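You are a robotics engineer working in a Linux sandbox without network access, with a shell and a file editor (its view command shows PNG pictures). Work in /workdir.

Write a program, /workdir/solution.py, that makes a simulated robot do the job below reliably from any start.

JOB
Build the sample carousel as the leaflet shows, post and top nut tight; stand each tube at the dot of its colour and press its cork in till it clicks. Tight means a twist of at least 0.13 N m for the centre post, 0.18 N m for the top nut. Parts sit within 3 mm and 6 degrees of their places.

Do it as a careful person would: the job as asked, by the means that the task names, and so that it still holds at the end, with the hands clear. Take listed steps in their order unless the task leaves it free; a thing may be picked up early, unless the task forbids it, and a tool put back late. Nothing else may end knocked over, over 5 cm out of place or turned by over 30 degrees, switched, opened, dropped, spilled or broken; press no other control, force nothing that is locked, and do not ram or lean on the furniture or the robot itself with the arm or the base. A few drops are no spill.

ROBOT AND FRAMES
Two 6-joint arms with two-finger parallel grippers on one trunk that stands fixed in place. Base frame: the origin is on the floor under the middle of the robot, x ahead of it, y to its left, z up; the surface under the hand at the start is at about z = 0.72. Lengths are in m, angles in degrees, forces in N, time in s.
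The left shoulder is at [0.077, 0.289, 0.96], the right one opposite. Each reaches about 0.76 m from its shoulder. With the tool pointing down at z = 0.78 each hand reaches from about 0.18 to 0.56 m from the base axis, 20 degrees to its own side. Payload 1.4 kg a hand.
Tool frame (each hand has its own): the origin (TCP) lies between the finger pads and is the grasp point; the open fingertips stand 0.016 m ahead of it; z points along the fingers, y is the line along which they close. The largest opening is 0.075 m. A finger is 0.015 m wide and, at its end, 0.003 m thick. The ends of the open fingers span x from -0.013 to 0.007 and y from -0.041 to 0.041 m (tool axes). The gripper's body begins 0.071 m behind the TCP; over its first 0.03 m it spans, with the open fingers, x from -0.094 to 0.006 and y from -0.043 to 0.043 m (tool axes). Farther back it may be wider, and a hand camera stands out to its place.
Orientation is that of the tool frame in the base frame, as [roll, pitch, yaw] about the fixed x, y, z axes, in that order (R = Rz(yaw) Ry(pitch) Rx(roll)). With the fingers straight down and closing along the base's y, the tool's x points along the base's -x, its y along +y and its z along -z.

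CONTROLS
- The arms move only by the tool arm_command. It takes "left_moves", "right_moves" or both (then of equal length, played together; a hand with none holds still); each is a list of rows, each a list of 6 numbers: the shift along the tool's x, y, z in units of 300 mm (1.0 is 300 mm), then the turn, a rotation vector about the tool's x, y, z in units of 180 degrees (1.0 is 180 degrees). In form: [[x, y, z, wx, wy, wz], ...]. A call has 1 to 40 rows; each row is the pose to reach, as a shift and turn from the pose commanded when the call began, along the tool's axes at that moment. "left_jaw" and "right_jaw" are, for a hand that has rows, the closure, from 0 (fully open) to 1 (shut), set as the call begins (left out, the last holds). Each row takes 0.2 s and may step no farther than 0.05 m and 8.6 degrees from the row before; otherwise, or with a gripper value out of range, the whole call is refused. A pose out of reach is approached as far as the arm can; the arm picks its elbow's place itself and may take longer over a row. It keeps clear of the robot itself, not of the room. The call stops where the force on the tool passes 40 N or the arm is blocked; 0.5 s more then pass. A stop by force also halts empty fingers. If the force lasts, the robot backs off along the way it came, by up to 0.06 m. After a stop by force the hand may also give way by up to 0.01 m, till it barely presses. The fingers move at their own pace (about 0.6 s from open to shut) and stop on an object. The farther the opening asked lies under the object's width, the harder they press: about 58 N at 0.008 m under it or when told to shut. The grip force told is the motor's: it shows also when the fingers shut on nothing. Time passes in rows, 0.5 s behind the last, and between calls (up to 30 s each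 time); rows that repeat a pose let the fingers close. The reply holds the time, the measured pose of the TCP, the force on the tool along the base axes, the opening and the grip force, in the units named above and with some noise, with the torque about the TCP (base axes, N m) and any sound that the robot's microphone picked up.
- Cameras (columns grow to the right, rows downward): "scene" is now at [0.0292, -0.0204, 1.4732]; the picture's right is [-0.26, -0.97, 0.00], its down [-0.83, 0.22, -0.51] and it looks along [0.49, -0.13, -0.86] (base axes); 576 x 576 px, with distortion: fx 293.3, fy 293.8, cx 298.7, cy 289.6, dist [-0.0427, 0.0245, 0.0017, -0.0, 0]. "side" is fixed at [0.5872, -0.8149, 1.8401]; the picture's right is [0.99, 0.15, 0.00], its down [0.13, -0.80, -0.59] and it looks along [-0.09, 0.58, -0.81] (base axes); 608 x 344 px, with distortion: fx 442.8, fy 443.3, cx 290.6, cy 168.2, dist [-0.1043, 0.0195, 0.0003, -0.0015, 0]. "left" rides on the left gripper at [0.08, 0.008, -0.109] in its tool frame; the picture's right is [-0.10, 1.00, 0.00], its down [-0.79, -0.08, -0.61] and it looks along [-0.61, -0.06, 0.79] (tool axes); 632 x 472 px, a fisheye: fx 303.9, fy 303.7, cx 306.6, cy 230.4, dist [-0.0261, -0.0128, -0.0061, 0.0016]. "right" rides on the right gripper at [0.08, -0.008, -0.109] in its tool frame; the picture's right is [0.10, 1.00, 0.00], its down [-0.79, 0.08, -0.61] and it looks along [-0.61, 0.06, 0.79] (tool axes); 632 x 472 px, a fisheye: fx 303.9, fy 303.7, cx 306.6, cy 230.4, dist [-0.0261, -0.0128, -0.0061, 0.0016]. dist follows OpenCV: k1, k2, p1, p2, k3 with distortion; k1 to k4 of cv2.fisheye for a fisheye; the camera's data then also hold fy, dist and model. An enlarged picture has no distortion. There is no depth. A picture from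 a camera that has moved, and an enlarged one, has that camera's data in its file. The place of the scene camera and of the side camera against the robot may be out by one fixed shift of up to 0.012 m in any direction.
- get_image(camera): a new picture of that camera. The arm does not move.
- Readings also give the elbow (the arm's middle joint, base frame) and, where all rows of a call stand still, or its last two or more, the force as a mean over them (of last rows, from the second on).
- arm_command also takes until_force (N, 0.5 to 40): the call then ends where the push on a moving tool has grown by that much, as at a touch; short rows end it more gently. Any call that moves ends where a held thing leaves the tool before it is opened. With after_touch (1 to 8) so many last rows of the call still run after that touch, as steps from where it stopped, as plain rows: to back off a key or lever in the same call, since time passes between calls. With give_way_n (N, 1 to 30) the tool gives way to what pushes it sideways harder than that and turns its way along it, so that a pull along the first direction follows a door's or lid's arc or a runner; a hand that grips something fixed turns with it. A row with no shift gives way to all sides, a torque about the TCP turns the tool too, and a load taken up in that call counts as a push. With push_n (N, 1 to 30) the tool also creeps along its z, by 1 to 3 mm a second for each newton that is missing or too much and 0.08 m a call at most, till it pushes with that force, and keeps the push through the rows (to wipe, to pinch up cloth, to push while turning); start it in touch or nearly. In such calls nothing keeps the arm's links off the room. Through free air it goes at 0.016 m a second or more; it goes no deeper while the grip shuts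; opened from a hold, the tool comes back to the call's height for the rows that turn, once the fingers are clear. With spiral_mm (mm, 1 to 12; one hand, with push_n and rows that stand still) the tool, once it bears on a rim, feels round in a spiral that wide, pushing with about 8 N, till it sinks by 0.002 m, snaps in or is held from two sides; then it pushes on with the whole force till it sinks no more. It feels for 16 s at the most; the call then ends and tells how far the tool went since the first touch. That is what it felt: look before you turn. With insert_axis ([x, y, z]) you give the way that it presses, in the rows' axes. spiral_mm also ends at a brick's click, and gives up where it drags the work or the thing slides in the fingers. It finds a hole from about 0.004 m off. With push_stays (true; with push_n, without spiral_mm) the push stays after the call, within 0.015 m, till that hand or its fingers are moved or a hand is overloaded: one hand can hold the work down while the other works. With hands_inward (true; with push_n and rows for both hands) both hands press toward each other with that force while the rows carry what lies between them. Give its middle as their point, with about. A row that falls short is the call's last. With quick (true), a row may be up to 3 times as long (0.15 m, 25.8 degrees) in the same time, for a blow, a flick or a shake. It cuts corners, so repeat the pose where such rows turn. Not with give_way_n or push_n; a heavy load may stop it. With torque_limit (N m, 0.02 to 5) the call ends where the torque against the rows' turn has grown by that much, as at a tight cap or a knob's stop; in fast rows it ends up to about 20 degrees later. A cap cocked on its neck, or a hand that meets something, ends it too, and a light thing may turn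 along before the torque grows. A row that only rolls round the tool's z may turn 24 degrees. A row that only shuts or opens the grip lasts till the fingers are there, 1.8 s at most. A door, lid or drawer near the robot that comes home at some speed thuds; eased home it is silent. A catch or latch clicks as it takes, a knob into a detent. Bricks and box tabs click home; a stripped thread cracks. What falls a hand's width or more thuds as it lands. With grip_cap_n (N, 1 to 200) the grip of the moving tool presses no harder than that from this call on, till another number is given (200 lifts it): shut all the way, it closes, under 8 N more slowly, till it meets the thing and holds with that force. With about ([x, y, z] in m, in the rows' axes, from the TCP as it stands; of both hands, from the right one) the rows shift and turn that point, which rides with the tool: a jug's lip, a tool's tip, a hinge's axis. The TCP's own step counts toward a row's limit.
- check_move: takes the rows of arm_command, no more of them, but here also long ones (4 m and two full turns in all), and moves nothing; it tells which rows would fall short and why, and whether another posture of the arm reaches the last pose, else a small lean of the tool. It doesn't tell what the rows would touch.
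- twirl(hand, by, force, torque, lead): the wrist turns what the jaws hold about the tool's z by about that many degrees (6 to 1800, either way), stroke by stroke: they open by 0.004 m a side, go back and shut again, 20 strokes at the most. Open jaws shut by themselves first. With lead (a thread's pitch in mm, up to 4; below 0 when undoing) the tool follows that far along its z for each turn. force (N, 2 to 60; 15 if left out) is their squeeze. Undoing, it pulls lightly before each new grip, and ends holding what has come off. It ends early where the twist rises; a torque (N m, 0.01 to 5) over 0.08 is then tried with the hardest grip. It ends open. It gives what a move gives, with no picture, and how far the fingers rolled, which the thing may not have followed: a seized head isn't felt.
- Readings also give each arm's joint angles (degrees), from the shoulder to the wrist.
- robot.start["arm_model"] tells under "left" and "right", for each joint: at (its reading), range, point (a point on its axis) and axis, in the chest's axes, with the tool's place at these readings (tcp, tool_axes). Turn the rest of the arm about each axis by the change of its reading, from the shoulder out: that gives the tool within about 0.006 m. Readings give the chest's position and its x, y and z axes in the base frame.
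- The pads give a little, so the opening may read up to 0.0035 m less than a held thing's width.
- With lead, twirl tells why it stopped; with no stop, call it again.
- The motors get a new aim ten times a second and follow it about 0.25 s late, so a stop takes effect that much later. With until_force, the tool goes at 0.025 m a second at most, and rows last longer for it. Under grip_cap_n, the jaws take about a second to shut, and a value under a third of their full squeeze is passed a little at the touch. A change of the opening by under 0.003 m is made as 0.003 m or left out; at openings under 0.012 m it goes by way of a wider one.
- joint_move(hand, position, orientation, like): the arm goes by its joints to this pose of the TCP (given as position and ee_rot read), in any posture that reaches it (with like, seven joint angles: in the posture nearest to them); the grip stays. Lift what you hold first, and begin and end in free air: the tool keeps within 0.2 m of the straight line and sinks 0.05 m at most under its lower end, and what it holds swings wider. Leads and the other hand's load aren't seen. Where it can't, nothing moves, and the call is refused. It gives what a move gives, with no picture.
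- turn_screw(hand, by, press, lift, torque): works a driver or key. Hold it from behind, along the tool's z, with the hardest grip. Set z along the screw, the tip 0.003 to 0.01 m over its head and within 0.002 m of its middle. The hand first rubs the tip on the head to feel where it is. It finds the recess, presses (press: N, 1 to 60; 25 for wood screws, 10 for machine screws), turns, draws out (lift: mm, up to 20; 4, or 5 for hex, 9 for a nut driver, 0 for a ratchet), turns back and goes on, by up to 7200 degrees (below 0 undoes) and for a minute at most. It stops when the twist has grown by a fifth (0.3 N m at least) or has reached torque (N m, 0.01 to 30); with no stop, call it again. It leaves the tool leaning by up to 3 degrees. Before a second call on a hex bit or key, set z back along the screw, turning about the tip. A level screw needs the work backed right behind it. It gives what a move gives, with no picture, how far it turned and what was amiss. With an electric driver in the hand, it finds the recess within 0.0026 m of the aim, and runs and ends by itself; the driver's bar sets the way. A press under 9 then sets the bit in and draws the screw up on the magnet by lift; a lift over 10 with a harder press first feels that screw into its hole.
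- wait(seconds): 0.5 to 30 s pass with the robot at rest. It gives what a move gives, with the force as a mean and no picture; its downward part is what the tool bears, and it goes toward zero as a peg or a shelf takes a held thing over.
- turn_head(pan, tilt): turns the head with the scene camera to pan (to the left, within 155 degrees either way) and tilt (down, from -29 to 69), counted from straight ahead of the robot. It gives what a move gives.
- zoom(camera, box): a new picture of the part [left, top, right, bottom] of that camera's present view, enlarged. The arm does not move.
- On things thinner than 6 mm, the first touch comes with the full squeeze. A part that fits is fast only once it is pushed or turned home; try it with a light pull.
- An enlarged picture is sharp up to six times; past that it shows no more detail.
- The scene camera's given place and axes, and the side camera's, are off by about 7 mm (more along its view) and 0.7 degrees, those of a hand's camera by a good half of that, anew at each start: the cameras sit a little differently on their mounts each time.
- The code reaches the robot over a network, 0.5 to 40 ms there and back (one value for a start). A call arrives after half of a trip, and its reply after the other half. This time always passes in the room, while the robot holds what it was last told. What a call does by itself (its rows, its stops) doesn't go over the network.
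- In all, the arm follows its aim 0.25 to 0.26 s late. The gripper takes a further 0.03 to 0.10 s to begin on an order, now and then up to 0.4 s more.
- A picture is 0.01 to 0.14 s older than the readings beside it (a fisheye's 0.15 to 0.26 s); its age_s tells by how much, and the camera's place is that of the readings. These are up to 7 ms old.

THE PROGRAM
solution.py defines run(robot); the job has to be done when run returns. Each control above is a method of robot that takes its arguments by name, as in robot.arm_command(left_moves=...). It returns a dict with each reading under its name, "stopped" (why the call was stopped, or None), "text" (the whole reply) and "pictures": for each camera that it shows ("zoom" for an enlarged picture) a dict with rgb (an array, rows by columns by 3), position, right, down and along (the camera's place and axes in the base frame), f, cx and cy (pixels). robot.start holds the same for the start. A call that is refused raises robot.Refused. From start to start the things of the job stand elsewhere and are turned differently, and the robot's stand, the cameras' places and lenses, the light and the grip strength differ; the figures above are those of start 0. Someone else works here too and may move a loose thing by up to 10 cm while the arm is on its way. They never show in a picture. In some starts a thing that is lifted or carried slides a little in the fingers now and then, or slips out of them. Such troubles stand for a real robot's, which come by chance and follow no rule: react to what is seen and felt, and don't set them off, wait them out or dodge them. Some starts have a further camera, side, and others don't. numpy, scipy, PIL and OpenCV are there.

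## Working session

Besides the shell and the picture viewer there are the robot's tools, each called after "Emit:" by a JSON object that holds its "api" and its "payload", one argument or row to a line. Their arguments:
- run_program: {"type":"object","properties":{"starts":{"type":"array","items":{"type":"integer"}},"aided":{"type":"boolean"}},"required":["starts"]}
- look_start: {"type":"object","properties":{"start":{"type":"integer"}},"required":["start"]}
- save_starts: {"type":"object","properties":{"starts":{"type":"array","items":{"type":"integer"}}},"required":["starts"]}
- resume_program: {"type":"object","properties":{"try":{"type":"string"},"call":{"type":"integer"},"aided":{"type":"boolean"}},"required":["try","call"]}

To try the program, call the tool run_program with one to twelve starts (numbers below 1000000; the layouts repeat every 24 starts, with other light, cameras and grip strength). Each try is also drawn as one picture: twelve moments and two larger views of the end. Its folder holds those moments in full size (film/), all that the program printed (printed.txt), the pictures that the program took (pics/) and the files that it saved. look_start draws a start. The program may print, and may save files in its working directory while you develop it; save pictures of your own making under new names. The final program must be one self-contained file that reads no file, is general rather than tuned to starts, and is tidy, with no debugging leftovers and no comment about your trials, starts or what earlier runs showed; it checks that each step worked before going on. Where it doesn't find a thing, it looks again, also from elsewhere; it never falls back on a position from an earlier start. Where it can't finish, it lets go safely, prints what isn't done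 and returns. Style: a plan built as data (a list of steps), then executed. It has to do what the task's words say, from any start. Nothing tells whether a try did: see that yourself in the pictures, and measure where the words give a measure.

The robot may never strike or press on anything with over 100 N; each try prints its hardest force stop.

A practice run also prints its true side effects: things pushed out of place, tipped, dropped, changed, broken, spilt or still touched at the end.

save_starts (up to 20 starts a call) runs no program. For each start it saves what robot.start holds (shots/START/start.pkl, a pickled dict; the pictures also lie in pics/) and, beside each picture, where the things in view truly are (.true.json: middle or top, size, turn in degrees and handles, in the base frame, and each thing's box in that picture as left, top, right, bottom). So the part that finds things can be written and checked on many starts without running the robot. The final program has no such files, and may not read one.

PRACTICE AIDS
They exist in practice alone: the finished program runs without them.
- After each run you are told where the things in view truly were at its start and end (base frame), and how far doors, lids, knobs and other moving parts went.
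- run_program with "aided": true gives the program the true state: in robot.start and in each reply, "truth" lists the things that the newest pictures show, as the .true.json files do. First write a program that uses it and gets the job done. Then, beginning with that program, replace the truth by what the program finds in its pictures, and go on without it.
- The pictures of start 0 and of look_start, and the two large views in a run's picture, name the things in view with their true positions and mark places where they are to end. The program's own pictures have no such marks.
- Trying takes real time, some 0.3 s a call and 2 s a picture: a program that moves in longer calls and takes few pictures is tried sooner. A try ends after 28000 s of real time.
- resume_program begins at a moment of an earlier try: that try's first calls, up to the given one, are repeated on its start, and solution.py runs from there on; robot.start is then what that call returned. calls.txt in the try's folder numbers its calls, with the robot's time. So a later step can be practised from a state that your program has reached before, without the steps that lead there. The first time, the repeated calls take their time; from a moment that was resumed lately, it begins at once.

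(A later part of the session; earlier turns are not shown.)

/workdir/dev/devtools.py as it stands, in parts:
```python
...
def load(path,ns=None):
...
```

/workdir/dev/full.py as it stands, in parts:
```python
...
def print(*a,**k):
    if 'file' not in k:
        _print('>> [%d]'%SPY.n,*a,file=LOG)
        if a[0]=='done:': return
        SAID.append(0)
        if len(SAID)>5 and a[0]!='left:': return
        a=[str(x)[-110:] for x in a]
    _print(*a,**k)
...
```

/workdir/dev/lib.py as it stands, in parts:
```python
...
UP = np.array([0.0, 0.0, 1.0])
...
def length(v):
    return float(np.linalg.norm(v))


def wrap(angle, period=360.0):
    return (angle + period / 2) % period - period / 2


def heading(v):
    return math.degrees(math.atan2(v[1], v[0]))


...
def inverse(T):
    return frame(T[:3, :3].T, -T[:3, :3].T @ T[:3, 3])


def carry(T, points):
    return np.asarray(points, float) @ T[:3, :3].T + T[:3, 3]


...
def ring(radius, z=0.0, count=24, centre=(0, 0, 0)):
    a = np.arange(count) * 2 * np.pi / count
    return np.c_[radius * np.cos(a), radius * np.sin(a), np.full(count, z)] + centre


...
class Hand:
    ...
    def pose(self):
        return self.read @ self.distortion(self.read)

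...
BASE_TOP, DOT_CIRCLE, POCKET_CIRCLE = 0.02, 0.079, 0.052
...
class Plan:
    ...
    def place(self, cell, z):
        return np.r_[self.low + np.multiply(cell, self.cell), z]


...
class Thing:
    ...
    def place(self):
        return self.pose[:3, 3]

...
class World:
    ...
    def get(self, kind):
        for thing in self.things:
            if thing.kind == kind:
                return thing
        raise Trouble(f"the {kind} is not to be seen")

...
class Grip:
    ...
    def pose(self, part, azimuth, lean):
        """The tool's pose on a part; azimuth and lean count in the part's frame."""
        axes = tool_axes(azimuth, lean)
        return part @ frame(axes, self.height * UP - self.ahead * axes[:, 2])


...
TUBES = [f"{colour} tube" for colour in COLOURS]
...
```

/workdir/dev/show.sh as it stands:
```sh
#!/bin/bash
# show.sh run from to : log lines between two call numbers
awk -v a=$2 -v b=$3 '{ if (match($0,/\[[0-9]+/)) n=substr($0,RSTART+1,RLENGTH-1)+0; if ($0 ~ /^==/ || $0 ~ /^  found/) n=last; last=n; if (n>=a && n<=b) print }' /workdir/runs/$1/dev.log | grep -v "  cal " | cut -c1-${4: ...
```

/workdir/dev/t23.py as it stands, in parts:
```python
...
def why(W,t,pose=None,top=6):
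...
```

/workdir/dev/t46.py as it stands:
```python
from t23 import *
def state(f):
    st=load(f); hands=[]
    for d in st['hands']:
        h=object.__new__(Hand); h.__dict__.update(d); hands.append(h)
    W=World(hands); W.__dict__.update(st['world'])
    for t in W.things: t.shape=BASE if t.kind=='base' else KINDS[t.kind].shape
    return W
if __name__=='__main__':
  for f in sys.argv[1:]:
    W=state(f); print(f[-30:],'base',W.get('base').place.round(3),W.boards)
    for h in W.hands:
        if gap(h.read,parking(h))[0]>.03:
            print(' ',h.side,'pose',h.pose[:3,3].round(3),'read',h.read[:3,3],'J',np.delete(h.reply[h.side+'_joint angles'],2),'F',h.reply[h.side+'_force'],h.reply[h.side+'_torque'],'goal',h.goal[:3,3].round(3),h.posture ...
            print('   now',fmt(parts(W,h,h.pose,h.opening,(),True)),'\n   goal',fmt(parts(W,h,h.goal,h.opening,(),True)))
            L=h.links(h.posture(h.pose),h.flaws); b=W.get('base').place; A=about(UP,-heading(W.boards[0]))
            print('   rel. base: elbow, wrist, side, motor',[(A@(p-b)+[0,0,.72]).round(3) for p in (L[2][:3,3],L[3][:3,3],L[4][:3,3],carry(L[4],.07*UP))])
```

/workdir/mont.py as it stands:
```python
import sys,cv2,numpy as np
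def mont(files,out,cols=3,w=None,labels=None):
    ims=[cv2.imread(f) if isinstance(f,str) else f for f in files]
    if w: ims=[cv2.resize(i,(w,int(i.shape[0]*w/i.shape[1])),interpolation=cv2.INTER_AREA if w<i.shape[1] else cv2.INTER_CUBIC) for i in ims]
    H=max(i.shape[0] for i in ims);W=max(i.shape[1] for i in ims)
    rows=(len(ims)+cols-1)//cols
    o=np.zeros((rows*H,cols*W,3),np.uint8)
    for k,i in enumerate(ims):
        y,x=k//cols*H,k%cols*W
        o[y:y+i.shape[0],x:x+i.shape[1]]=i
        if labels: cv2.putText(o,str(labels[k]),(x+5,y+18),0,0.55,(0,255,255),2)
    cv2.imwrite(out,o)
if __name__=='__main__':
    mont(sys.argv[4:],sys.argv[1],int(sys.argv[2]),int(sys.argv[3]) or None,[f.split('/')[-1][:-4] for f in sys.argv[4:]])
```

```bash
cd /workdir; grep "fit TUBE_on" runs/029_start89/dev.log | cut -c1-100 | tail -22;  echo; grep "fit TUBE_on" runs/029_start92/dev.log | cut -c1-100 | tail -32; python3 mont.py /tmp/m.png 3 520 $(ls runs/029_start89/ov/*TUBE_on* | awk -F/ '{n=substr($NF,1,4)+0; if (n>=735 && n<1030) print}' | sed -n '1p;6,10p')
```

```text
  [680] fit TUBE_on_ca 0.23 at [ 431.2 -171.9  727.8] moved [ 0.6  0.4 -0.3 -0.   0.  -0. ]
  [686] fit TUBE_on_ca 0.32 at [ 432.  -172.5  729.1] moved [ 0.4  1.  -0.4 -0.  -0.7 -0. ]
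  [727] fit TUBE_on_ca 0.38 at [ 510.5 -158.6  722.4] moved [-1.   1.8 -7.6  0.   0.7 -0. ]
  [732] fit TUBE_on_ca 0.17 at [ 512.1 -159.3  726.6] moved [ 0.3 -0.5  3.2  0.  -0.5  0. ]
  [735] fit TUBE_on_ca 0.39 at [ 512.  -158.6  719.7] moved [ 1.  -0.1 -4.2 -0.6  0.6  0. ]
  [750] fit TUBE_on_ca 0.68 at [434.6 -90.9 728.5] moved [ 0.1  0.   0.  -0.  -0.1  0. ]
  [780] fit TUBE_on_ca 0.72 at [ 414.6 -132.1  729.5] moved [-1.1  1.7  0.2  0.8  0.5 -0. ]
  [807] fit TUBE_on_ca 0.69 at [ 414.9 -130.7  729.7] moved [-0.3  0.5  0.1  0.1  0.1  0. ]
  [833] fit TUBE_on_ca 0.63 at [ 432.8 -172.7  729.8] moved [-0.1  0.4 -0.1  0.2  0.2 -0. ]
  [862] fit TUBE_on_ca 0.57 at [ 477.  -184.5  729. ] moved [-0.1 -0.2 -0.3 -0.1 -0.   0. ]
  [888] fit TUBE_on_ca 0.36 at [ 510.8 -160.5  713. ] moved [-0.5  1.1 -5.4  1.7 -0.9 -0. ]
  [915] fit TUBE_on_ca 0.37 at [ 511.1 -157.7  710. ] moved [ 0.6 -0.5 -2.6  1.6 -0.3  0. ]
  [942] fit TUBE_on_ca 0.37 at [ 512.4 -157.5  709. ] moved [ 0.2 -0.6 -1.4  1.2 -0.4  0. ]
  [1029] fit TUBE_on_ca 0.36 at [ 516.5 -156.5  709.5] moved [-1.1  1.  -0.1 -0.6 -0.5 -0. ]
  [1056] fit TUBE_on_ca 0.57 at [ 517.7 -156.4  710.4] moved [ 0.6 -0.9  1.   0.4  0.7 -0. ]
  [1083] fit TUBE_on_ca 0.00 at [ 519.6 -157.5  710.7] moved [0. 0. 0. 0. 0. 0.]
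  [1110] fit TUBE_on_ca 0.71 at [ 521.3 -158.7  709.8] moved [-0.4 -0.1 -0.9 -0.1  0.3  0. ]
  [1199] fit TUBE_on_ca 0.42 at [ 522.3 -108.9  729.7] moved [-1.   1.4  2.  -1.  -2.1 -0. ]
  [1236] fit TUBE_on_ca 0.45 at [486.5 -84.5 729.9] moved [-1.7  0.1  0.2  0.6 -1.6 -0. ]
  [1278] fit TUBE_on_ca 0.49 at [ 523.2 -160.8  708.7] moved [-0.8  0.4 -0.8 -0.4 -1.9  0. ]
  [1305] fit TUBE_on_ca 0.34 at [ 523.9 -156.9  709.4] moved [-0.2  1.   1.3 -0.9  0.1  0. ]
  [1332] fit TUBE_on_ca 0.24 at [ 523.  -159.7  708.6] moved [ 0.2 -0.6 -0.9  1.3 -1.1  0. ]

  [725] fit TUBE_on_ca 0.59 at [480.7  -1.8 729.3] moved [-0.3  0.3 -0.2  0.1 -0.7  0. ]
  [746] fit TUBE_on_ca 0.42 at [551.7  35.4 727.7] moved [-0.5  0.5 -0.4  0.  -0.2  0. ]
  [751] fit TUBE_on_ca 0.48 at [552.2  35.  728.7] moved [-0.3  0.  -0.4 -0.4 -0.6 -0. ]
  [766] fit TUBE_on_ca 0.45 at [479.4  -0.9 730. ] moved [-0.5  1.6  0.1  0.8  0.4  0. ]
  [794] fit TUBE_on_ca 0.52 at [490.9 -47.3 728.8] moved [ 0.2  0.   0.1 -0.1 -0.6 -0. ]
  [822] fit TUBE_on_ca 0.48 at [533.4 -65.4 729.3] moved [-0.3  0.   0.2 -0.1 -0.  -0. ]
  [851] fit TUBE_on_ca 0.26 at [574.4 -45.4 730.4] moved [ 0.9  0.6  1.4  0.4  1.9 -0. ]
  [878] fit TUBE_on_ca 0.24 at [574.  -44.9 732.5] moved [ 0.3 -0.6  1.8  1.   1.7  0. ]
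  [905] fit TUBE_on_ca 0.37 at [575.3 -45.8 733.3] moved [0.6 0.3 2.9 0.7 0.9 0. ]
  [916] fit TUBE_on_ca 0.28 at [574.1 -44.3 735.2] moved [-0.3 -0.4  2.1  1.6  1.2 -0. ]
  [986] fit TUBE_on_ca 0.17 at [574.9 -42.3 736.4] moved [-2.1  0.7  0.1  0.5 -1.   0. ]
  [997] fit TUBE_on_ca 0.14 at [573.6 -43.5 734.6] moved [-1.5 -1.2 -1.3  0.5 -0.5  0. ]
  [1008] fit TUBE_on_ca 0.18 at [575.5 -42.4 736.3] moved [-1.7  1.   0.   0.5 -1.4 -0. ]
  [1019] fit TUBE_on_ca 0.17 at [574.6 -43.5 734.1] moved [-0.2 -0.1 -1.7  0.8 -1.6  0. ]
  [1092] fit TUBE_on_ca 0.36 at [583.8   1.9 726.8] moved [ 1.1  0.2 -1.1 -0.1 -0.5  0. ]
  [1125] fit TUBE_on_ca 0.51 at [558.5  33.9 727.9] moved [ 0.6 -0.4 -0.2 -0.  -0.2  0. ]
  [1158] fit TUBE_on_ca 0.56 at [517.1  36.9 728.6] moved [-0.2  0.8  0.4  0.6 -0.2 -0. ]
  [1193] fit TUBE_on_ca 0.19 at [578.4 -45.8 733.8] moved [-0.3 -1.4 -1.4 -1.5 -1.3 -0. ]
  [1204] fit TUBE_on_ca 0.17 at [577.4 -45.  734.5] moved [-0.8 -1.3 -1.4 -1.4 -1.  -0. ]
  [1215] fit TUBE_on_ca 0.23 at [577.6 -45.2 734.3] moved [-0.9 -1.3 -1.6 -1.5 -1.2 -0. ]
  [1226] fit TUBE_on_ca 0.18 at [577.2 -45.7 735.4] moved [-0.1 -1.6 -0.3 -1.5 -1.1  0. ]
  [1296] fit TUBE_on_ca 0.29 at [578.1 -42.6 732.3] moved [-2.6 -0.6 -3.7 -0.2 -1.5  0. ]
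  [1323] fit TUBE_on_ca 0.31 at [578.2 -42.  733.3] moved [-0.4 -0.   0.9  1.   0.5 -0. ]
  [1350] fit TUBE_on_ca 0.22 at [579.6 -41.8 732.2] moved [-0.7  0.5 -1.2 -0.7 -0.1  0. ]
  [1377] fit TUBE_on_ca 0.21 at [578.5 -41.5 734.6] moved [ 0.2 -0.3  1.   0.2  0.2 -0. ]
  [1461] fit TUBE_on_ca 0.36 at [580.  -41.8 732.9] moved [-0.4  0.7 -0.7  0.6 -1.1 -0. ]
  [1487] fit TUBE_on_ca 0.33 at [581.  -41.1 731.9] moved [-0.7  0.7 -0.8 -0.4  0.2  0. ]
  [1514] fit TUBE_on_ca 0.40 at [581.8 -40.2 730.7] moved [-0.8  0.5 -1.3 -0.8  0.7  0. ]
  [1541] fit TUBE_on_ca 0.40 at [582.2 -39.4 731. ] moved [-0.3  0.1  0.3  0.4  0.  -0. ]
  [1627] fit TUBE_on_ca 0.19 at [582.8 -38.8 729.7] moved [ 0.4  0.7 -0.9 -0.2 -0.4 -0. ]
  [1654] fit TUBE_on_ca 0.37 at [583.6 -40.5 730.2] moved [ 0.9  0.5 -0.8 -0.6 -1.  -0. ]
  [1681] fit TUBE_on_ca 0.37 at [584.  -39.9 729.5] moved [-0.1  0.2 -0.8 -0.6  0.   0. ]
```

View /tmp/m.png

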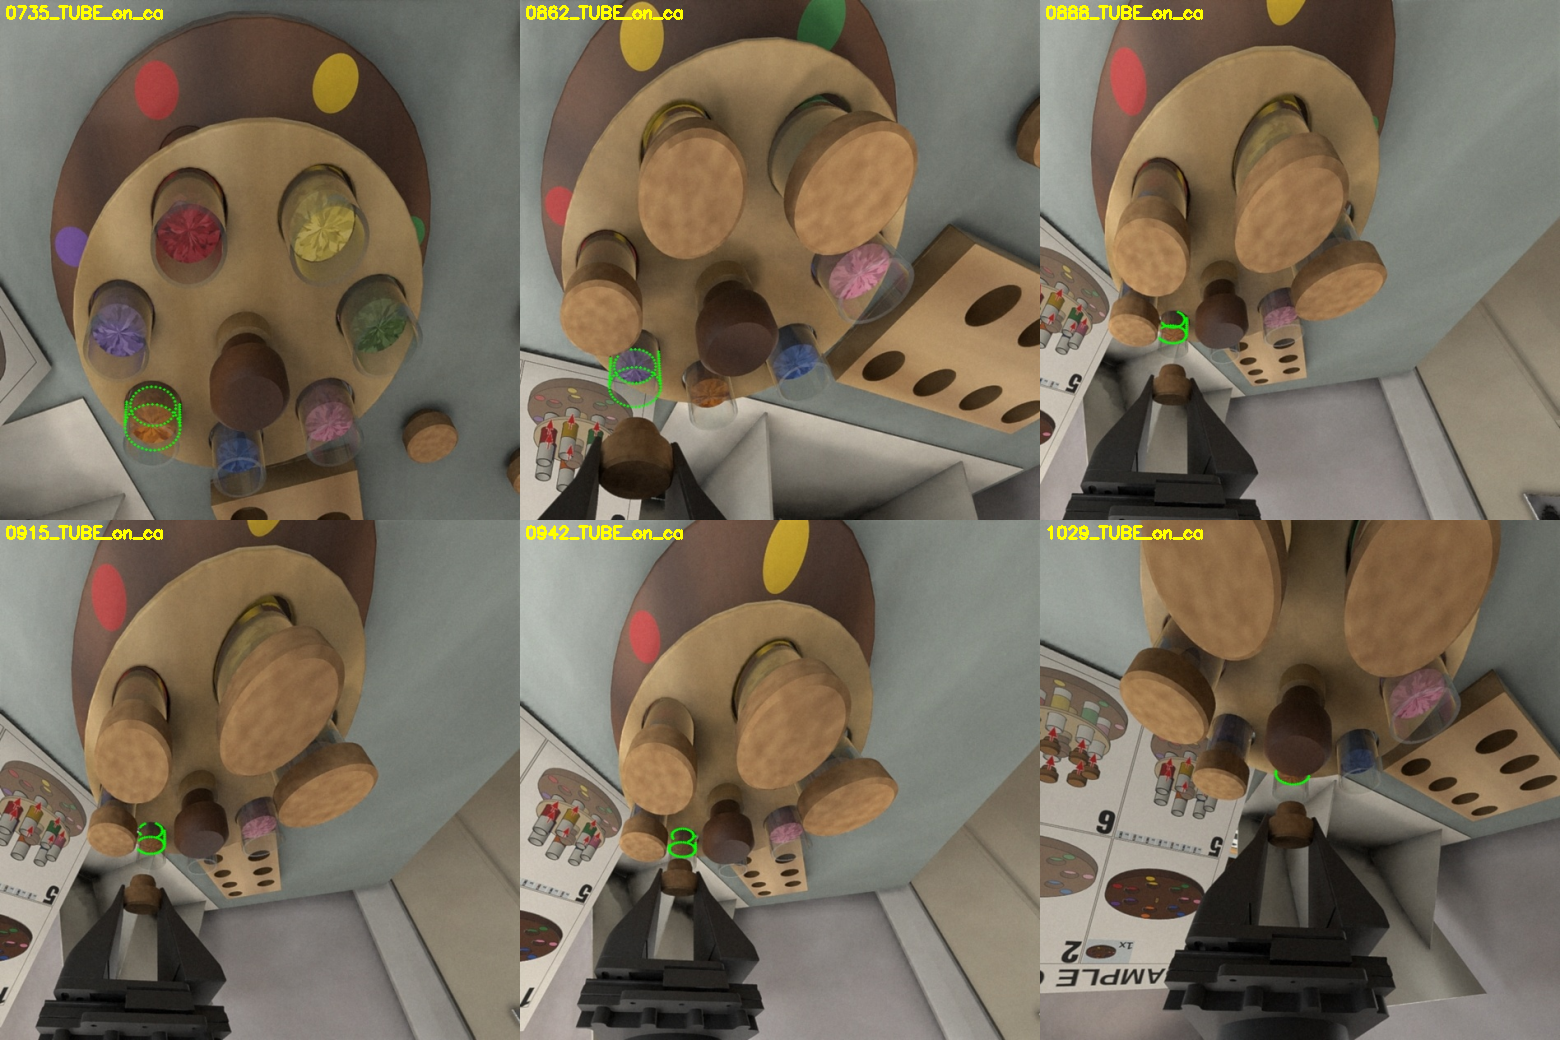

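```bash
cd /workdir; bash dev/show.sh 029_start92 846 862 130; bash dev/show.sh 029_start92 902 923 130;  bash dev/show.sh 029_start92 984 996 130; python3 mont.py /tmp/m.png 3 520 runs/029_start92/ov/0851_* runs/029_start92/ov/0912*CORK* runs/029_start92/ov/0913*CORK* runs/029_start92/ov/0986_* runs/029_start92/ov/099[45]*CORK* 2>&1 | tail -1
```

```text
  [846] fit CORK_load 0.54 at [374.8  90.5 755.3] moved [-0.1 -0.5  0.3  0.2 -0.6 -0. ]
  [849] moved right to [569 -47 870] off 5.3 mm 0.5 deg F [1. 0. 0.] w 28.7 cpu 0.1
  [850] fit CORK_load 0.56 at [573.4 -45.3 853.7] moved [ 0.1  0.  -0.1 -0.1  0.   0. ]
  [851] fit STACK_fits 0.83 at [531.2 -13.4 719. ] moved [-0.5 -0.9 -0.5 -0.   0.2  0. ]
  [851] fit TUBE_on_ca 0.26 at [574.4 -45.4 730.4] moved [ 0.9  0.6  1.4  0.4  1.9 -0. ]
  [852] push 0 miss [-0.5  1.2  1.6] turn [-0.3  0.1 -0.2] Fz 0.4 Tz 0.00 w 28.7
 [852] work_in catch 0.0120 az 105
  [853] push 0 miss [ 0.3 -0.3 -0.2] turn [ 0.2 -0.4 -0.2] Fz 0.9 Tz -0.06 w 28.7
  [854] push 2 miss [ 0.7 -0.9  5.8] turn [ 0.4 -0.2  0.1] Fz 3.5 Tz 0.00 w 28.7
  [855] push 0 miss [ -1.7  -1.6 -10.2] turn [0.1 0.9 0. ] Fz -0.1 Tz 0.02 w 28.7
  [856] push 0 miss [ 0.4 -2.4 -3.8] turn [ 0.3  0.3 -0.1] Fz 0.3 Tz -0.05 w 28.7
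  [857] push 2 miss [ 0.8 -1.3  5.5] turn [ 0.5 -0.5  0.1] Fz 4.0 Tz 0.08 w 28.7
  [858] push 0 miss [-1.6 -1.6 -8. ] turn [0.1 0.6 0.2] Fz 0.2 Tz -0.01 w 28.7
  [859] push 0 miss [ 1.1 -2.8 -1.5] turn [ 0.4 -0.1 -0. ] Fz 1.2 Tz 0.00 w 28.7
  [860] push 2 miss [ 0.6 -1.6  5.4] turn [ 0.4 -0.3  0.2] Fz 5.2 Tz 0.00 w 28.7
  [861] push 0 miss [-2.  -3.8 -9.2] turn [-0.2  0.7 -0.1] Fz -0.5 Tz -0.02 w 28.7
  [862] push 0 miss [-0.2 -1.7 -1.3] turn [ 0.2 -0.2  0.1] Fz 0.9 Tz -0.04 w 28.7
  [903] moved right to [570 -50 871] off 1.2 mm 0.2 deg F [ 2.  1. -0.] w 28.7 cpu 0.0
  [904] fit CORK_load 0.57 at [574.  -47.6 850.5] moved [-0.1 -0.  -0.  -0.1  0.3 -0. ]
  [905] fit STACK_fits 0.77 at [531.6 -13.2 719. ] moved [-0.5  0.5 -0.2 -0.   0.2  0. ]
  [905] fit TUBE_on_ca 0.37 at [575.3 -45.8 733.3] moved [0.6 0.3 2.9 0.7 0.9 0. ]
  [906] push 0 miss [-0.1  0.9  2. ] turn [ 0.   0.1 -0.2] Fz 0.3 Tz -0.02 w 28.7
 [906] work_in catch 0.0120 az 105
  [907] push 0 miss [0.6 0.8 5.2] turn [ 0.3 -0.5 -0.3] Fz 1.8 Tz 0.00 w 28.7
  [908] push 2 miss [-1.9 -1.9  2.8] turn [-0.1  0.4  0.1] Fz 3.5 Tz -0.05 w 28.7
  [909] push 3 miss [-2.1 -1.7  7.1] turn [-0.1  0.3  0.1] Fz 5.8 Tz 0.04 w 28.7
  [911] fit STACK_fits 0.77 at [530.3 -13.3 717.9] moved [ 1.3  0.3 -1.1  0.2  0.1  0.1]
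  [911] fit CORK_on_ca 0.38 at [571.5 -53.  823.3] moved [ 0.8 -0.5  0.1 -0.1  0.2 -0. ]
  [912] push 0 miss [ 0.5 -1.5 -0.6] turn [ 0.2 -0.1  0.1] Fz -0.8 Tz -0.03 w 28.7
  [914] moved right to [569 -53 872] off 0.6 mm 0.2 deg F [ 0. -0. -0.] w 28.7 cpu 0.0
  [915] fit CORK_load 0.56 at [572.7 -50.9 851. ] moved [-0.  -0.   0.  -0.1  0.1  0. ]
  [916] fit STACK_fits 0.78 at [530.8 -12.  718.8] moved [-0.2 -1.4  0.9  0.2  0.1  0.1]
  [916] fit TUBE_on_ca 0.28 at [574.1 -44.3 735.2] moved [-0.3 -0.4  2.1  1.6  1.2 -0. ]
  [917] push 0 miss [-0.7  1.  -1.3] turn [-0.3  0.2 -0.2] Fz -0.1 Tz -0.01 w 28.7
 [917] work_in catch 0.0120 az 105
  [918] push 0 miss [0.1 1.3 3.5] turn [-0.  -0.2 -0. ] Fz 0.1 Tz 0.00 w 28.7
  [919] push 2 miss [-3.6 -1.4  1.2] turn [-0.4  0.7 -0. ] Fz 2.6 Tz 0.00 w 28.7
  [920] push 3 miss [-3.7 -1.3  5.9] turn [-0.4  0.5  0. ] Fz 6.0 Tz 0.02 w 28.7
  [922] fit STACK_fits 0.73 at [530.7 -13.6 718. ] moved [-0.2  1.6 -0.8  0.2  0.  -0.1]
  [922] fit CORK_on_ca 0.31 at [567.2 -52.9 823.2] moved [ 1.1  0.1 -0.5 -0.1  0.3 -0. ]
  [923] push 0 miss [ 0.8  0.8 -1.4] turn [ 0.1 -0.1  0.2] Fz -1.7 Tz 0.00 w 28.7
== trouble: call 923, t 1460, real 2851, cpu 87
>> [923] trouble with 'press a cork into the purple tube': the cork does not go in
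 [923] withdraw left 0.0406
 [923] withdraw right 0.0287
  [984] moved right to [569 -57 879] off 3.7 mm 0.5 deg F [-1. -0.  0.] w 28.7 cpu 0.2
  [985] fit CORK_load 0.62 at [572.6 -53.1 859.1] moved [ 0.  -0.  -0.1 -0.1  0.   0. ]
  [986] fit STACK_fits 0.75 at [531.2 -12.2 719.6] moved [ 1.3 -1.5 -1.1  0.1  0.1  0.2]
  [986] fit TUBE_on_ca 0.17 at [574.9 -42.3 736.4] moved [-2.1  0.7  0.1  0.5 -1.   0. ]
  [987] push 0 miss [ 0.  -0.3  0.9] turn [-0.   0.  -0.1] Fz 0.1 Tz 0.03 w 28.7
 [987] work_in catch 0.0120 az 131
  [988] push 0 miss [ 0.5 -0.4 -0.8] turn [-0.1  0.1 -0.2] Fz 0.4 Tz -0.04 w 28.7
  [989] push 2 miss [-1.5 -1.   1.4] turn [-0.2  0.3 -0.1] Fz 4.1 Tz 0.00 w 28.7
  [990] push 3 miss [-1.7 -1.3  5.6] turn [-0.2  0.7 -0.1] Fz 4.7 Tz 0.01 w 28.7
  [992] fit STACK_fits 0.72 at [530.4 -12.4 718.7] moved [ 0.8  0.3 -0.9  0.2  0.   0.1]
  [992] fit CORK_on_ca 0.37 at [570.2 -52.6 823.9] moved [ 1.7 -0.  -0.5 -0.   0.3 -0. ]
  [993] push 0 miss [-1.   0.2 -7.1] turn [-0.2  0.8  0.4] Fz 0.1 Tz 0.01 w 28.7
  [995] moved right to [568 -55 877] off 8.3 mm 0.9 deg F [ 0. -0.  0.] w 28.7 cpu 0.1
  [996] fit CORK_load 0.63 at [572.3 -51.4 861.7] moved [ 0.   0.  -0.1  0.   0.2 -0. ]
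AttributeError: 'NoneType' object has no attribute 'shape'
```

```bash
cd /workdir/dev; cat > t51.py <<'EOF'
from t46 import *
import glob
A=[]
for d in sorted(glob.glob('../runs/02[89]_start*')):
    out=[]
    for f in sorted(glob.glob(d+'/sg/*CORK_on_ca*')):
        c=load(f); 
        if c['share']<.3: continue
        ot={o.kind:o for o in c['others']}; B=ot['base'].pose; D=ot['disc'].pose
        p=carry(inverse(B),c['pose'][:3,3]); pk=ring(POCKET_CIRCLE,.01,7); k=np.argmin(np.linalg.norm(pk[:,:2]-p[:2],axis=1))
        holes=carry(inverse(B)@D,ring(POCKET_CIRCLE,.003,7)); h=holes[np.argmin(np.linalg.norm(holes[:,:2]-p[:2],axis=1))]
        line=pk[k]+(h-pk[k])*(.105-.01)/(h[2]-.01)
        t=ot[TUBES[k]]; tt=carry(inverse(B)@t.pose,.095*UP)
        A.append([length((p-x)[:2])*1e3 for x in (pk[k],line,tt)]+[p[2]*1e3]); out.append('%.1f/%.1f/%.1f'%tuple(A[-1][:3]))
    if out: print(d[-2:],'disc yaw %.1f'%wrap(heading((inverse(B)@D)[:3,0]),360/7),(carry(inverse(B),D[:3,3])*1e3).round(1),' '.join(out))
A=np.array(A); print(np.median(A,0),np.percentile(A,90,axis=0),A[:,3].min(),A[:,3].max())
EOF
python3 t51.py | cut -c1-200
```

```text
72 disc yaw 0.1 [ 0.7  0.7 69.9] 0.9/0.7/0.4 0.3/1.6/1.1 0.3/1.5/0.7 0.9/0.9/0.4
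73 disc yaw 0.1 [ 1.4 -0.3 70. ] 0.5/1.7/1.0 1.0/2.1/0.6 0.6/2.1/0.3
74 disc yaw -0.4 [ 1.   0.2 69.9] 0.4/1.9/1.1 1.2/1.1/0.9 1.5/0.7/1.1 2.7/3.1/2.0
76 disc yaw -0.0 [ 0.5  1.1 69.9] 0.6/1.7/0.1 0.6/1.9/0.8 0.9/2.5/0.7
78 disc yaw 0.0 [ 0.9  0.6 70. ] 1.1/0.5/0.7 0.9/2.0/0.4 0.8/1.1/1.4 0.7/1.6/0.6 0.9/2.3/1.3 0.3/1.5/0.5
79 disc yaw 0.4 [ 0.4 -0.3 69.8] 1.1/1.5/2.6 0.4/0.6/0.9 1.3/0.7/0.7 0.8/1.8/0.8 0.3/1.0/0.6 1.1/0.4/0.7
80 disc yaw -0.4 [ 0.6  1.  69.8] 1.7/2.7/1.2 0.8/2.4/1.4 3.7/4.7/4.3 1.2/2.3/1.0
82 disc yaw -0.1 [ 0.7  1.  69.6] 1.1/2.5/1.6 1.4/3.1/1.0 0.2/2.2/0.7 0.3/1.9/0.9
84 disc yaw 0.9 [ 0.5  1.  69.8] 1.7/2.0/1.1 0.3/2.3/0.7 0.8/2.5/1.1
85 disc yaw 0.2 [ 0.8  0.7 69.7] 1.1/2.8/1.2 0.6/1.8/0.3 1.2/2.6/1.2 0.7/1.8/0.4 0.6/1.4/0.3
86 disc yaw -0.0 [ 0.8  0.9 69.6] 0.2/1.5/0.8 0.5/1.8/0.3 1.1/2.5/0.7 0.7/2.2/1.1
87 disc yaw -0.1 [-0.1  0.5 69.6] 0.5/1.2/0.6 1.2/1.1/1.1 1.2/1.7/1.4 2.3/2.8/1.5 0.0/0.8/0.5
88 disc yaw 0.3 [ 0.  -0.2 69.5] 0.8/0.9/1.0 0.3/0.6/1.1
89 disc yaw -0.1 [ 0.4  0.8 69.9] 0.7/1.5/1.4 0.5/1.7/0.6 0.6/0.8/0.2
90 disc yaw 0.0 [-0.3  0.9 69.8] 1.3/2.3/1.2 0.4/1.8/0.9 1.0/2.4/1.1 0.5/1.9/1.0
91 disc yaw -0.2 [-0.   1.2 69.9] 0.8/1.9/1.5 0.5/1.9/1.8 0.7/2.3/1.3 0.3/1.9/0.5
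92 disc yaw 0.3 [ 0.3  0.7 69.7] 0.5/2.0/0.6 0.1/1.3/0.8 0.5/1.3/0.9 8.7/8.0/1.8 9.8/8.9/2.2 9.6/8.8/1.1 10.1/9.3/0.4 8.8/7.9/1.2 9.1/8.3/0.6 0.4/1.2/0.9 7.1/6.3/2.7 8.9/8.1/1.1 9.5/8.7/0.6 8.5/7.7/1.
93 disc yaw -0.2 [ 0.3  0.6 69.6] 0.8/0.9/1.3 0.7/1.9/1.3 0.8/0.7/1.0
94 disc yaw -0.4 [ 0.7  0.8 69.8] 0.6/1.0/0.1 0.3/1.4/0.3 0.7/2.0/1.0 1.7/2.1/0.7
[ 0.7772  1.9049  0.9523 94.1517] [  7.6491   6.8517   1.5402 105.2218] 85.61749887935288 105.86435717749099
```

```bash
cd /workdir/dev; cat > t52.py <<'EOF'
from t46 import *
f,k=sys.argv[1],sys.argv[2].replace('_',' ')
W=state(f); t=W.get(k); print(t.place.round(3),t.pose[:3,2].round(2),'base',W.get('base').place.round(3)); why(W,t,top=8)
EOF
python3 t52.py ../runs/029_start95/st/0695_trouble.pkl orange_tube; python3 t52.py ../runs/029_start85/st/0175_trouble.pkl post;  bash show.sh 029_start85 85 176 140 | grep -v "moved\b.* to \[\|push" ; bash show.sh 029_start85 176 260 140 | grep  "pick\|put_d\|found"
```

```text
[0.783 0.129 0.72 ] [-0.02  0.01  1.  ] base [ 0.482 -0.121  0.72 ]
   left 68 343 slack -0 dir 45 z 0.90 ball 26/28/37 j [12. 83. 32. -4. 85.  1.]
   left 64 343 slack -10 dir 45 z 0.95 ball 26/28/37 j [12. 86. 13. 16. 85.  0.]
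   left 60 343 slack -10 fence 10 dir 45 z 0.95 ball 26/28/23 j [12. 84. 12. 22. 85. -0.]
   left 56 343 slack -11 fence 6 dir 45 z 0.95 ball 26/28/23 j [13. 83. 11. 27. 86. -1.]
   left 52 343 slack -12 fence 3 dir 45 z 0.95 ball 26/28/23 j [13. 82.  9. 32. 86. -1.]
   left 48 343 slack -13 fence -1 own 1 dir 45 z 0.96 ball 26/31/23 j [13. 81.  8. 37. 86. -1.]
   left -52 213 slack -18 own -8 dir -45 z 0.89 ball 18/85/18 j [  24.   88.    8.   43.  131. -135.]
   left -44 213 slack -15 own -21 dir -45 z 0.90 ball 18/85/18 j [  23.   85.    6.   52.  125. -132.]
[ 0.424 -0.153  0.731] [ 0.08  1.   -0.  ] base [ 0.532 -0.035  0.721]
   right -68 190 slack 0 floor 4 apart -0 dir 1 z 0.88 ball 5/33/5 j [ 26.  62.  68.  74. 103. 117.]
   right -92 190 slack 10 floor 5 apart -0 dir 1 z 0.89 ball 5/49/5 j [ 17.  52.  89.  52.  83. 107.]
   right -76 190 slack 4 floor 4 apart -0 dir 1 z 0.89 ball 5/49/5 j [ 23.  57.  76.  66.  96. 113.]
   right -84 190 slack 7 floor 5 apart -0 dir 1 z 0.89 ball 5/49/5 j [ 20.  54.  83.  59.  90. 110.]
   right -100 190 floor 4 apart -0 dir 1 z 0.88 ball 5/37/5 j [ 14.  51.  94.  46.  76. 105.]
   right 84 10 floor 5 apart -0 dir 1 z 0.88 ball 5/48/5 j [ 30.  66.  61.  69.  89. -60.]
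   right 100 10 floor 4 apart -0 dir 1 z 0.90 ball 5/48/5 j [ 25.  56.  78.  54.  76. -64.]
   right -110 190 floor 4 apart -0 dir 1 z 0.87 ball 5/47/5 j [ 10.  51.  98.  39.  67. 102.]
>> [87] done: find the parts
== make und the base: call 87, t 102, real 299, cpu 31
>> [87] done: make room around the base
== stand base's stud: call 87, t 102, real 301, cpu 32
 [87] examine 
  [90] fit POST_recog -0.04 at [ 505.4 -197.9  730.9] moved [ 0.   7.5 -1.6  0.2  0.   0. ]
  [91] fit POST_recog 0.56 at [ 520.5 -176.6  730.4] moved [  0.6  -0.7  23.2 -18.9   0.1   0. ]
 [91] pick post at [ 521 -177  731] axis [-0.03  1.   -0.  ]: right lean -84 az 179 mark 8
  [94] fit POST_recog 0.85 at [ 519.7 -174.   730.9] moved [ 0.   0.8  2.6 -0.2  0.1  0. ]
  [97] closed w 21.4 g 38
  [101] fit POST_load 0.32 at [ 520.5 -173.1  772.6] moved [-0.5 -1.2 -1.1  0.2  0.3 -0. ]
 [101] put_down at [ 472 -207  731] axis [-0.5   0.87  0.  ] az 180
  [104] fit POST_load 0.30 at [ 471.4 -205.1  761.6] moved [ 0.  -0.1 -0.1  0.   0.   0. ]
 [107] let_go 
 [109] pick post at [ 470 -208  731] axis [-0.5   0.87  0.  ]: right lean -52 az 179 mark 6
  [112] fit POST_recog 0.56 at [ 468.  -206.4  730. ] moved [ 1.   1.   2.2 -0.2  0.1  0. ]
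  [116] closed w 21.2 g 36
  [119] fit POST_load 0.48 at [ 460.4 -201.8  752.7] moved [ 10.6  -0.7   7.1  -1.8 -15.5  -0.2]
 [119] put_down at [ 459 -148  720] axis [0. 0. 1.] az -100
  [122] fit POST_load 0.65 at [ 462.1 -138.2  740.2] moved [  6.4  -1.7 -11.1  -0.9  -4.9  -0.2]
 [125] let_go 
 [127] pick post at [ 461 -144  720] axis [-0. -0.  1.]: right lean 24 az 299 mark 16
  [130] fit POST_recog 0.03 at [ 452.6 -149.   719.4] moved [-6.3  7.4 -0.6 -0.  -0.  -0. ]
  [131] fit POST_recog -0.03 at [ 456.2 -149.6  719.4] moved [-6.3  3.7 -0.6 -0.   0.  -0. ]
== trouble: call 131, t 200, real 493, cpu 53
>> [131] trouble with 'stand the post on the base's stud': the post is not seen where it should be
 [131] withdraw left 0.0750
 [131] withdraw right 0.0331
 [136] look_again 
  [172] fit STACK_fits 0.88 at [532.5 -35.3 720.8] moved [-1.5  0.3  0.8 -0.1  0.1 -0.2]
  found dis 70 [ 547 -293], cor 66 [ 365 -192], cor 66 [331 127], cor 66 [343 -46], cor 66 [395 -57], cor 64 [ 435 -317], cor 63 [362  14], 
== stand base's stud: call 172, t 241, real 598, cpu 77
 [172] examine 
  [175] fit POST_recog 0.57 at [ 423.7 -153.3  731.4] moved [-0.5 -0.1 -1.5 -1.2 -0.  -0. ]
== trouble: call 175, t 266, real 624, cpu 78
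>> [175] trouble with 'stand the post on the base's stud': no grip takes the post toward its place
 [175] withdraw left 0.0750
 [175] withdraw right 0.0750
  found dis 69 [ 547 -293], cor 67 [344 -47], cor 64 [363  14], cor 64 [397 -57], cor 64 [392  87], cor 63 [ 364 -193], cor 63 [ 436 -319], 
 [218] pick post at [ 428 -103  731] axis [-0.07 -1.   -0.  ]: right lean -52 az 179 mark 9
 [228] put_down at [ 360 -148  720] axis [0. 0. 1.] az -60
 [236] pick post at [ 360 -148  720] axis [-0.  0.  1.]: right lean 24 az 238 mark 16
```

```bash
cd /workdir; bash dev/show.sh 029_start87 212 222 150; bash dev/show.sh 029_start87 255 275 170 | grep -v withdraw; bash dev/show.sh 029_start87 303 310 170;  bash dev/show.sh 029_start87 340 365 170 | grep -v withdraw; grep "  found" runs/029_start87/dev.log | cut -c1-100; ls runs/029_start87/ov | grep DISC
```

```text
  [213] push 0 miss [-2.6  0.2 -4.1] turn [-0.2  0.5 -0.4] Fz -0.9 Tz 0.07 w 33.0
  [215] moved right to [514 -51 858] off 7.1 mm 1.1 deg F [-3. -1. -0.] w 33.0 cpu 0.0
  [216] fit STACK_fits 0.90 at [515.2 -46.2 720.5] moved [-1.6  0.6 -0.6 -0.2  0.1 -0.8]
  [216] fit POST_on_ca 0.67 at [515.2 -46.6 741.3] moved [ 0.  -0.1 -1.4 -0.   0.1 -0. ]
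>> [216] done: tighten the post
== slidento the post: call 216, t 344, real 597, cpu 33
 [216] pick disc at [ 497 -330  720] axis [0. 0. 1.]: right lean 24 az 354 mark 17
  [218] moved right to [ 494 -330  776] off 3.3 mm 0.9 deg F [ 1. -0. -1.] w 33.0 cpu 0.0
  [219] fit DISC_recog 0.07 at [ 494.7 -329.7  718.7] moved [-2.5  0.9 -1.4  0.   0.  -0.4]
  [220] fit DISC_recog 0.11 at [ 495.5 -355.5  717.7] moved [ -3.7 -24.9  -2.3  -0.    0.    0.2]
== trouble: call 220, t 350, real 610, cpu 34
>> [220] trouble with 'slide the disc onto the post': the disc is not seen where it should be
 [220] withdraw left 0.0750
 [220] withdraw right 0.0330
  [256] moved right to [ 310 -130 1000] off 3.4 mm 0.4 deg F [1. 0. 1.] w 75.0 cpu 0.0
  [259] moved right to [465 -64 912] off 3.3 mm 0.5 deg F [-2. -1. -1.] w 75.0 cpu 0.0
  [260] fit STACK_fits 0.90 at [514.9 -45.7 720.2] moved [ 0.2 -0.6 -0.3 -0.   0.1  0.1]
  found cor 66 [ 343 -125], cor 64 [ 352 -180], cor 61 [371 -46], cor 61 [ 373 -292], cor 61 [429 242], cor 61 [381  47], cor 57 [431 180], nut 50 [ 494 -208], ora 42 [50
== slidento the post: call 260, t 393, real 699, cpu 49
 [260] examine 
  [262] moved right to [ 453 -331  876] off 5.3 mm 0.8 deg F [ 1. -0.  0.] w 75.0 cpu 0.0
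  [263] fit DISC_recog 0.80 at [ 508.6 -359.9  719.5] moved [ -6.  -13.3  -0.4  -0.2   0.2  -1.5]
 [263] pick disc at [ 509 -360  720] axis [0. 0. 1.]: right lean 24 az 289 mark 17
  [265] moved right to [ 505 -358  776] off 5.7 mm 0.5 deg F [-1.  0.  0.] w 33.4 cpu 0.0
  [266] fit DISC_recog 0.80 at [ 507.2 -360.3  718.4] moved [-1.3  0.6 -1.6 -0.3  0.3 -0.1]
  [267] push 0 miss [ 1.7 -1.  -0.8] turn [-0.2 -0.4 -0.1] Fz 1.0 Tz 0.02 w 33.4
  [268] push 0 miss [0.5 0.5 0.8] turn [0.1 0.1 0. ] Fz 0.9 Tz 0.02 w 33.4
  [269] closed w 23.1 g 35
== trouble: call 269, t 416, real 729, cpu 50
>> [269] trouble with 'slide the disc onto the post': the fingers missed the disc
  [272] push 0 miss [-1.5  1.5 -6.7] turn [0.1 0.8 0.1] Fz -1.3 Tz 0.05 w 36.1
  [274] moved right to [ 211 -261  982] off 4.6 mm 0.6 deg F [1. 0. 0.] w 36.1 cpu 0.0
 [274] look_again 
  [305] moved right to [ 310  -40 1000] off 3.6 mm 0.8 deg F [1. 1. 0.] w 75.0 cpu 0.0
  [308] moved right to [464 -63 911] off 4.2 mm 0.6 deg F [-0. -0.  0.] w 75.0 cpu 0.0
  [309] fit STACK_fits 0.90 at [514.7 -45.1 720.2] moved [ 0.2 -0.6  0.  -0.   0.   0. ]
  found cor 65 [371 -46], cor 62 [382  47], cor 60 [429 241], cor 60 [ 373 -291], cor 58 [ 342 -125], cor 57 [ 353 -180], cor 55 [431 180], nut 52 [ 495 -209], ora 40 [50
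== slidento the post: call 309, t 460, real 823, cpu 65
 [309] examine 
== trouble: call 309, t 460, real 823, cpu 65
>> [309] trouble with 'slide the disc onto the post': no hand gets a free view
 [309] withdraw left 0.0750
 [309] withdraw right 0.0750
  [342] moved right to [ 420 -110 1050] off 0.9 mm 0.4 deg F [-1. -1. -1.] w 75.0 cpu 0.0
  [345] moved right to [ 310  -80 1000] off 2.4 mm 0.4 deg F [1. 1. 1.] w 75.0 cpu 0.0
  [348] moved right to [ 407  -95 1012] off 6.5 mm 0.3 deg F [-2. -1. -1.] w 75.0 cpu 0.0
  [349] fit STACK_fits 0.92 at [515.5 -45.  720.1] moved [-0.8 -0.1 -0.1 -0.1  0.  -0. ]
  found cor 65 [ 342 -126], cor 63 [371 -46], cor 60 [ 373 -292], cor 60 [382  47], cor 60 [429 242], cor 58 [ 353 -180], cor 57 [431 180], nut 49 [ 495 -209], ora 41 [50
== slidento the post: call 349, t 514, real 921, cpu 79
 [349] examine 
  [351] moved right to [ 453 -334  876] off 5.3 mm 0.3 deg F [-1.  0.  0.] w 75.0 cpu 0.0
  [352] fit DISC_recog 0.80 at [ 507.9 -360.2  719.2] moved [ -5.1 -11.3  -0.8  -0.2   0.2  -1.4]
 [352] pick disc at [ 508 -360  720] axis [-0.  0.  1.]: right lean 24 az 341 mark 16
  [354] moved right to [ 505 -362  776] off 3.7 mm 0.3 deg F [-1.  1.  0.] w 31.9 cpu 0.0
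  [355] fit DISC_recog 0.79 at [ 506.9 -361.1  718.8] moved [-1.3 -0.  -1.2 -0.2  0.1 -0.1]
  [356] push 0 miss [ 1.6 -0.1  1. ] turn [-0.1 -0.4  0.1] Fz 0.8 Tz -0.03 w 31.9
  [357] push 0 miss [ 0.2 -0.  -1.1] turn [ 0.  0. -0.] Fz 0.5 Tz -0.01 w 31.9
  [358] closed w 22.7 g 36
  [359] push 0 miss [-3.4  1.  -7.6] turn [0.3 1.3 0.1] Fz -2.0 Tz 0.01 w 22.7
  [361] fit DISC_load 0.66 at [ 503.4 -360.4  750.7] moved [-0.7 -0.7 -0.2 -0.3  0.1 -0.3]
  [363] moved right to [513 -45 864] off 5.3 mm 0.5 deg F [-2. -1. -1.] w 22.7 cpu 0.0
  [364] fit DISC_load 0.64 at [514.6 -44.9 846.8] moved [ 0.1  0.1  0.1 -0.   0.1 -0. ]
  [365] fit STACK_fits 0.87 at [514.5 -45.5 719.5] moved [ 1.   0.5 -0.6  0.   0.1  0.1]
  found cor 69 [ 343 -125], cor 64 [371 -46], cor 64 [ 353 -181], cor 61 [382  47], cor 61 [ 373 -29
  found cor 66 [ 343 -125], cor 64 [ 352 -180], cor 61 [371 -46], cor 61 [ 373 -292], cor 61 [429 24
  found cor 65 [371 -46], cor 62 [382  47], cor 60 [429 241], cor 60 [ 373 -291], cor 58 [ 342 -125]
  found cor 65 [ 342 -126], cor 63 [371 -46], cor 60 [ 373 -292], cor 60 [382  47], cor 60 [429 242]
0219_DISC_recog.jpg
0220_DISC_recog.jpg
0263_DISC_recog.jpg
0266_DISC_recog.jpg
0352_DISC_recog.jpg
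0355_DISC_recog.jpg
0361_DISC_load.jpg
0364_DISC_load.jpg
0371_DISC_on_ca.jpg
0376_DISC_on_ca.jpg
```

```bash
cd /workdir; grep -h "closed" -B6 runs/02[89]*/dev.log | awk '/DISC_recog/{d=1} /closed/{if(d)printf "%s ",$4; d=0}'; echo; python3 mont.py /tmp/m.png 3 520 runs/029_start87/ov/0219_DISC_recog.jpg runs/029_start87/ov/0266_DISC_recog.jpg runs/029_start87/ov/0361_DISC_load.jpg runs/029_start85/ov/0119_POST_load.jpg runs/029_start85/ov/0122_POST_load.jpg runs/029_start85/ov/0175_POST_recog.jpg
```

```text
22.4 22.8 22.7 22.3 22.9 21.5 21.4 22.3 22.6 22.9 22.2 21.6 22.5 22.4 23.1 22.7 23.0 22.8 22.1 21.4 22.4 22.9 22.4 22.9 
```

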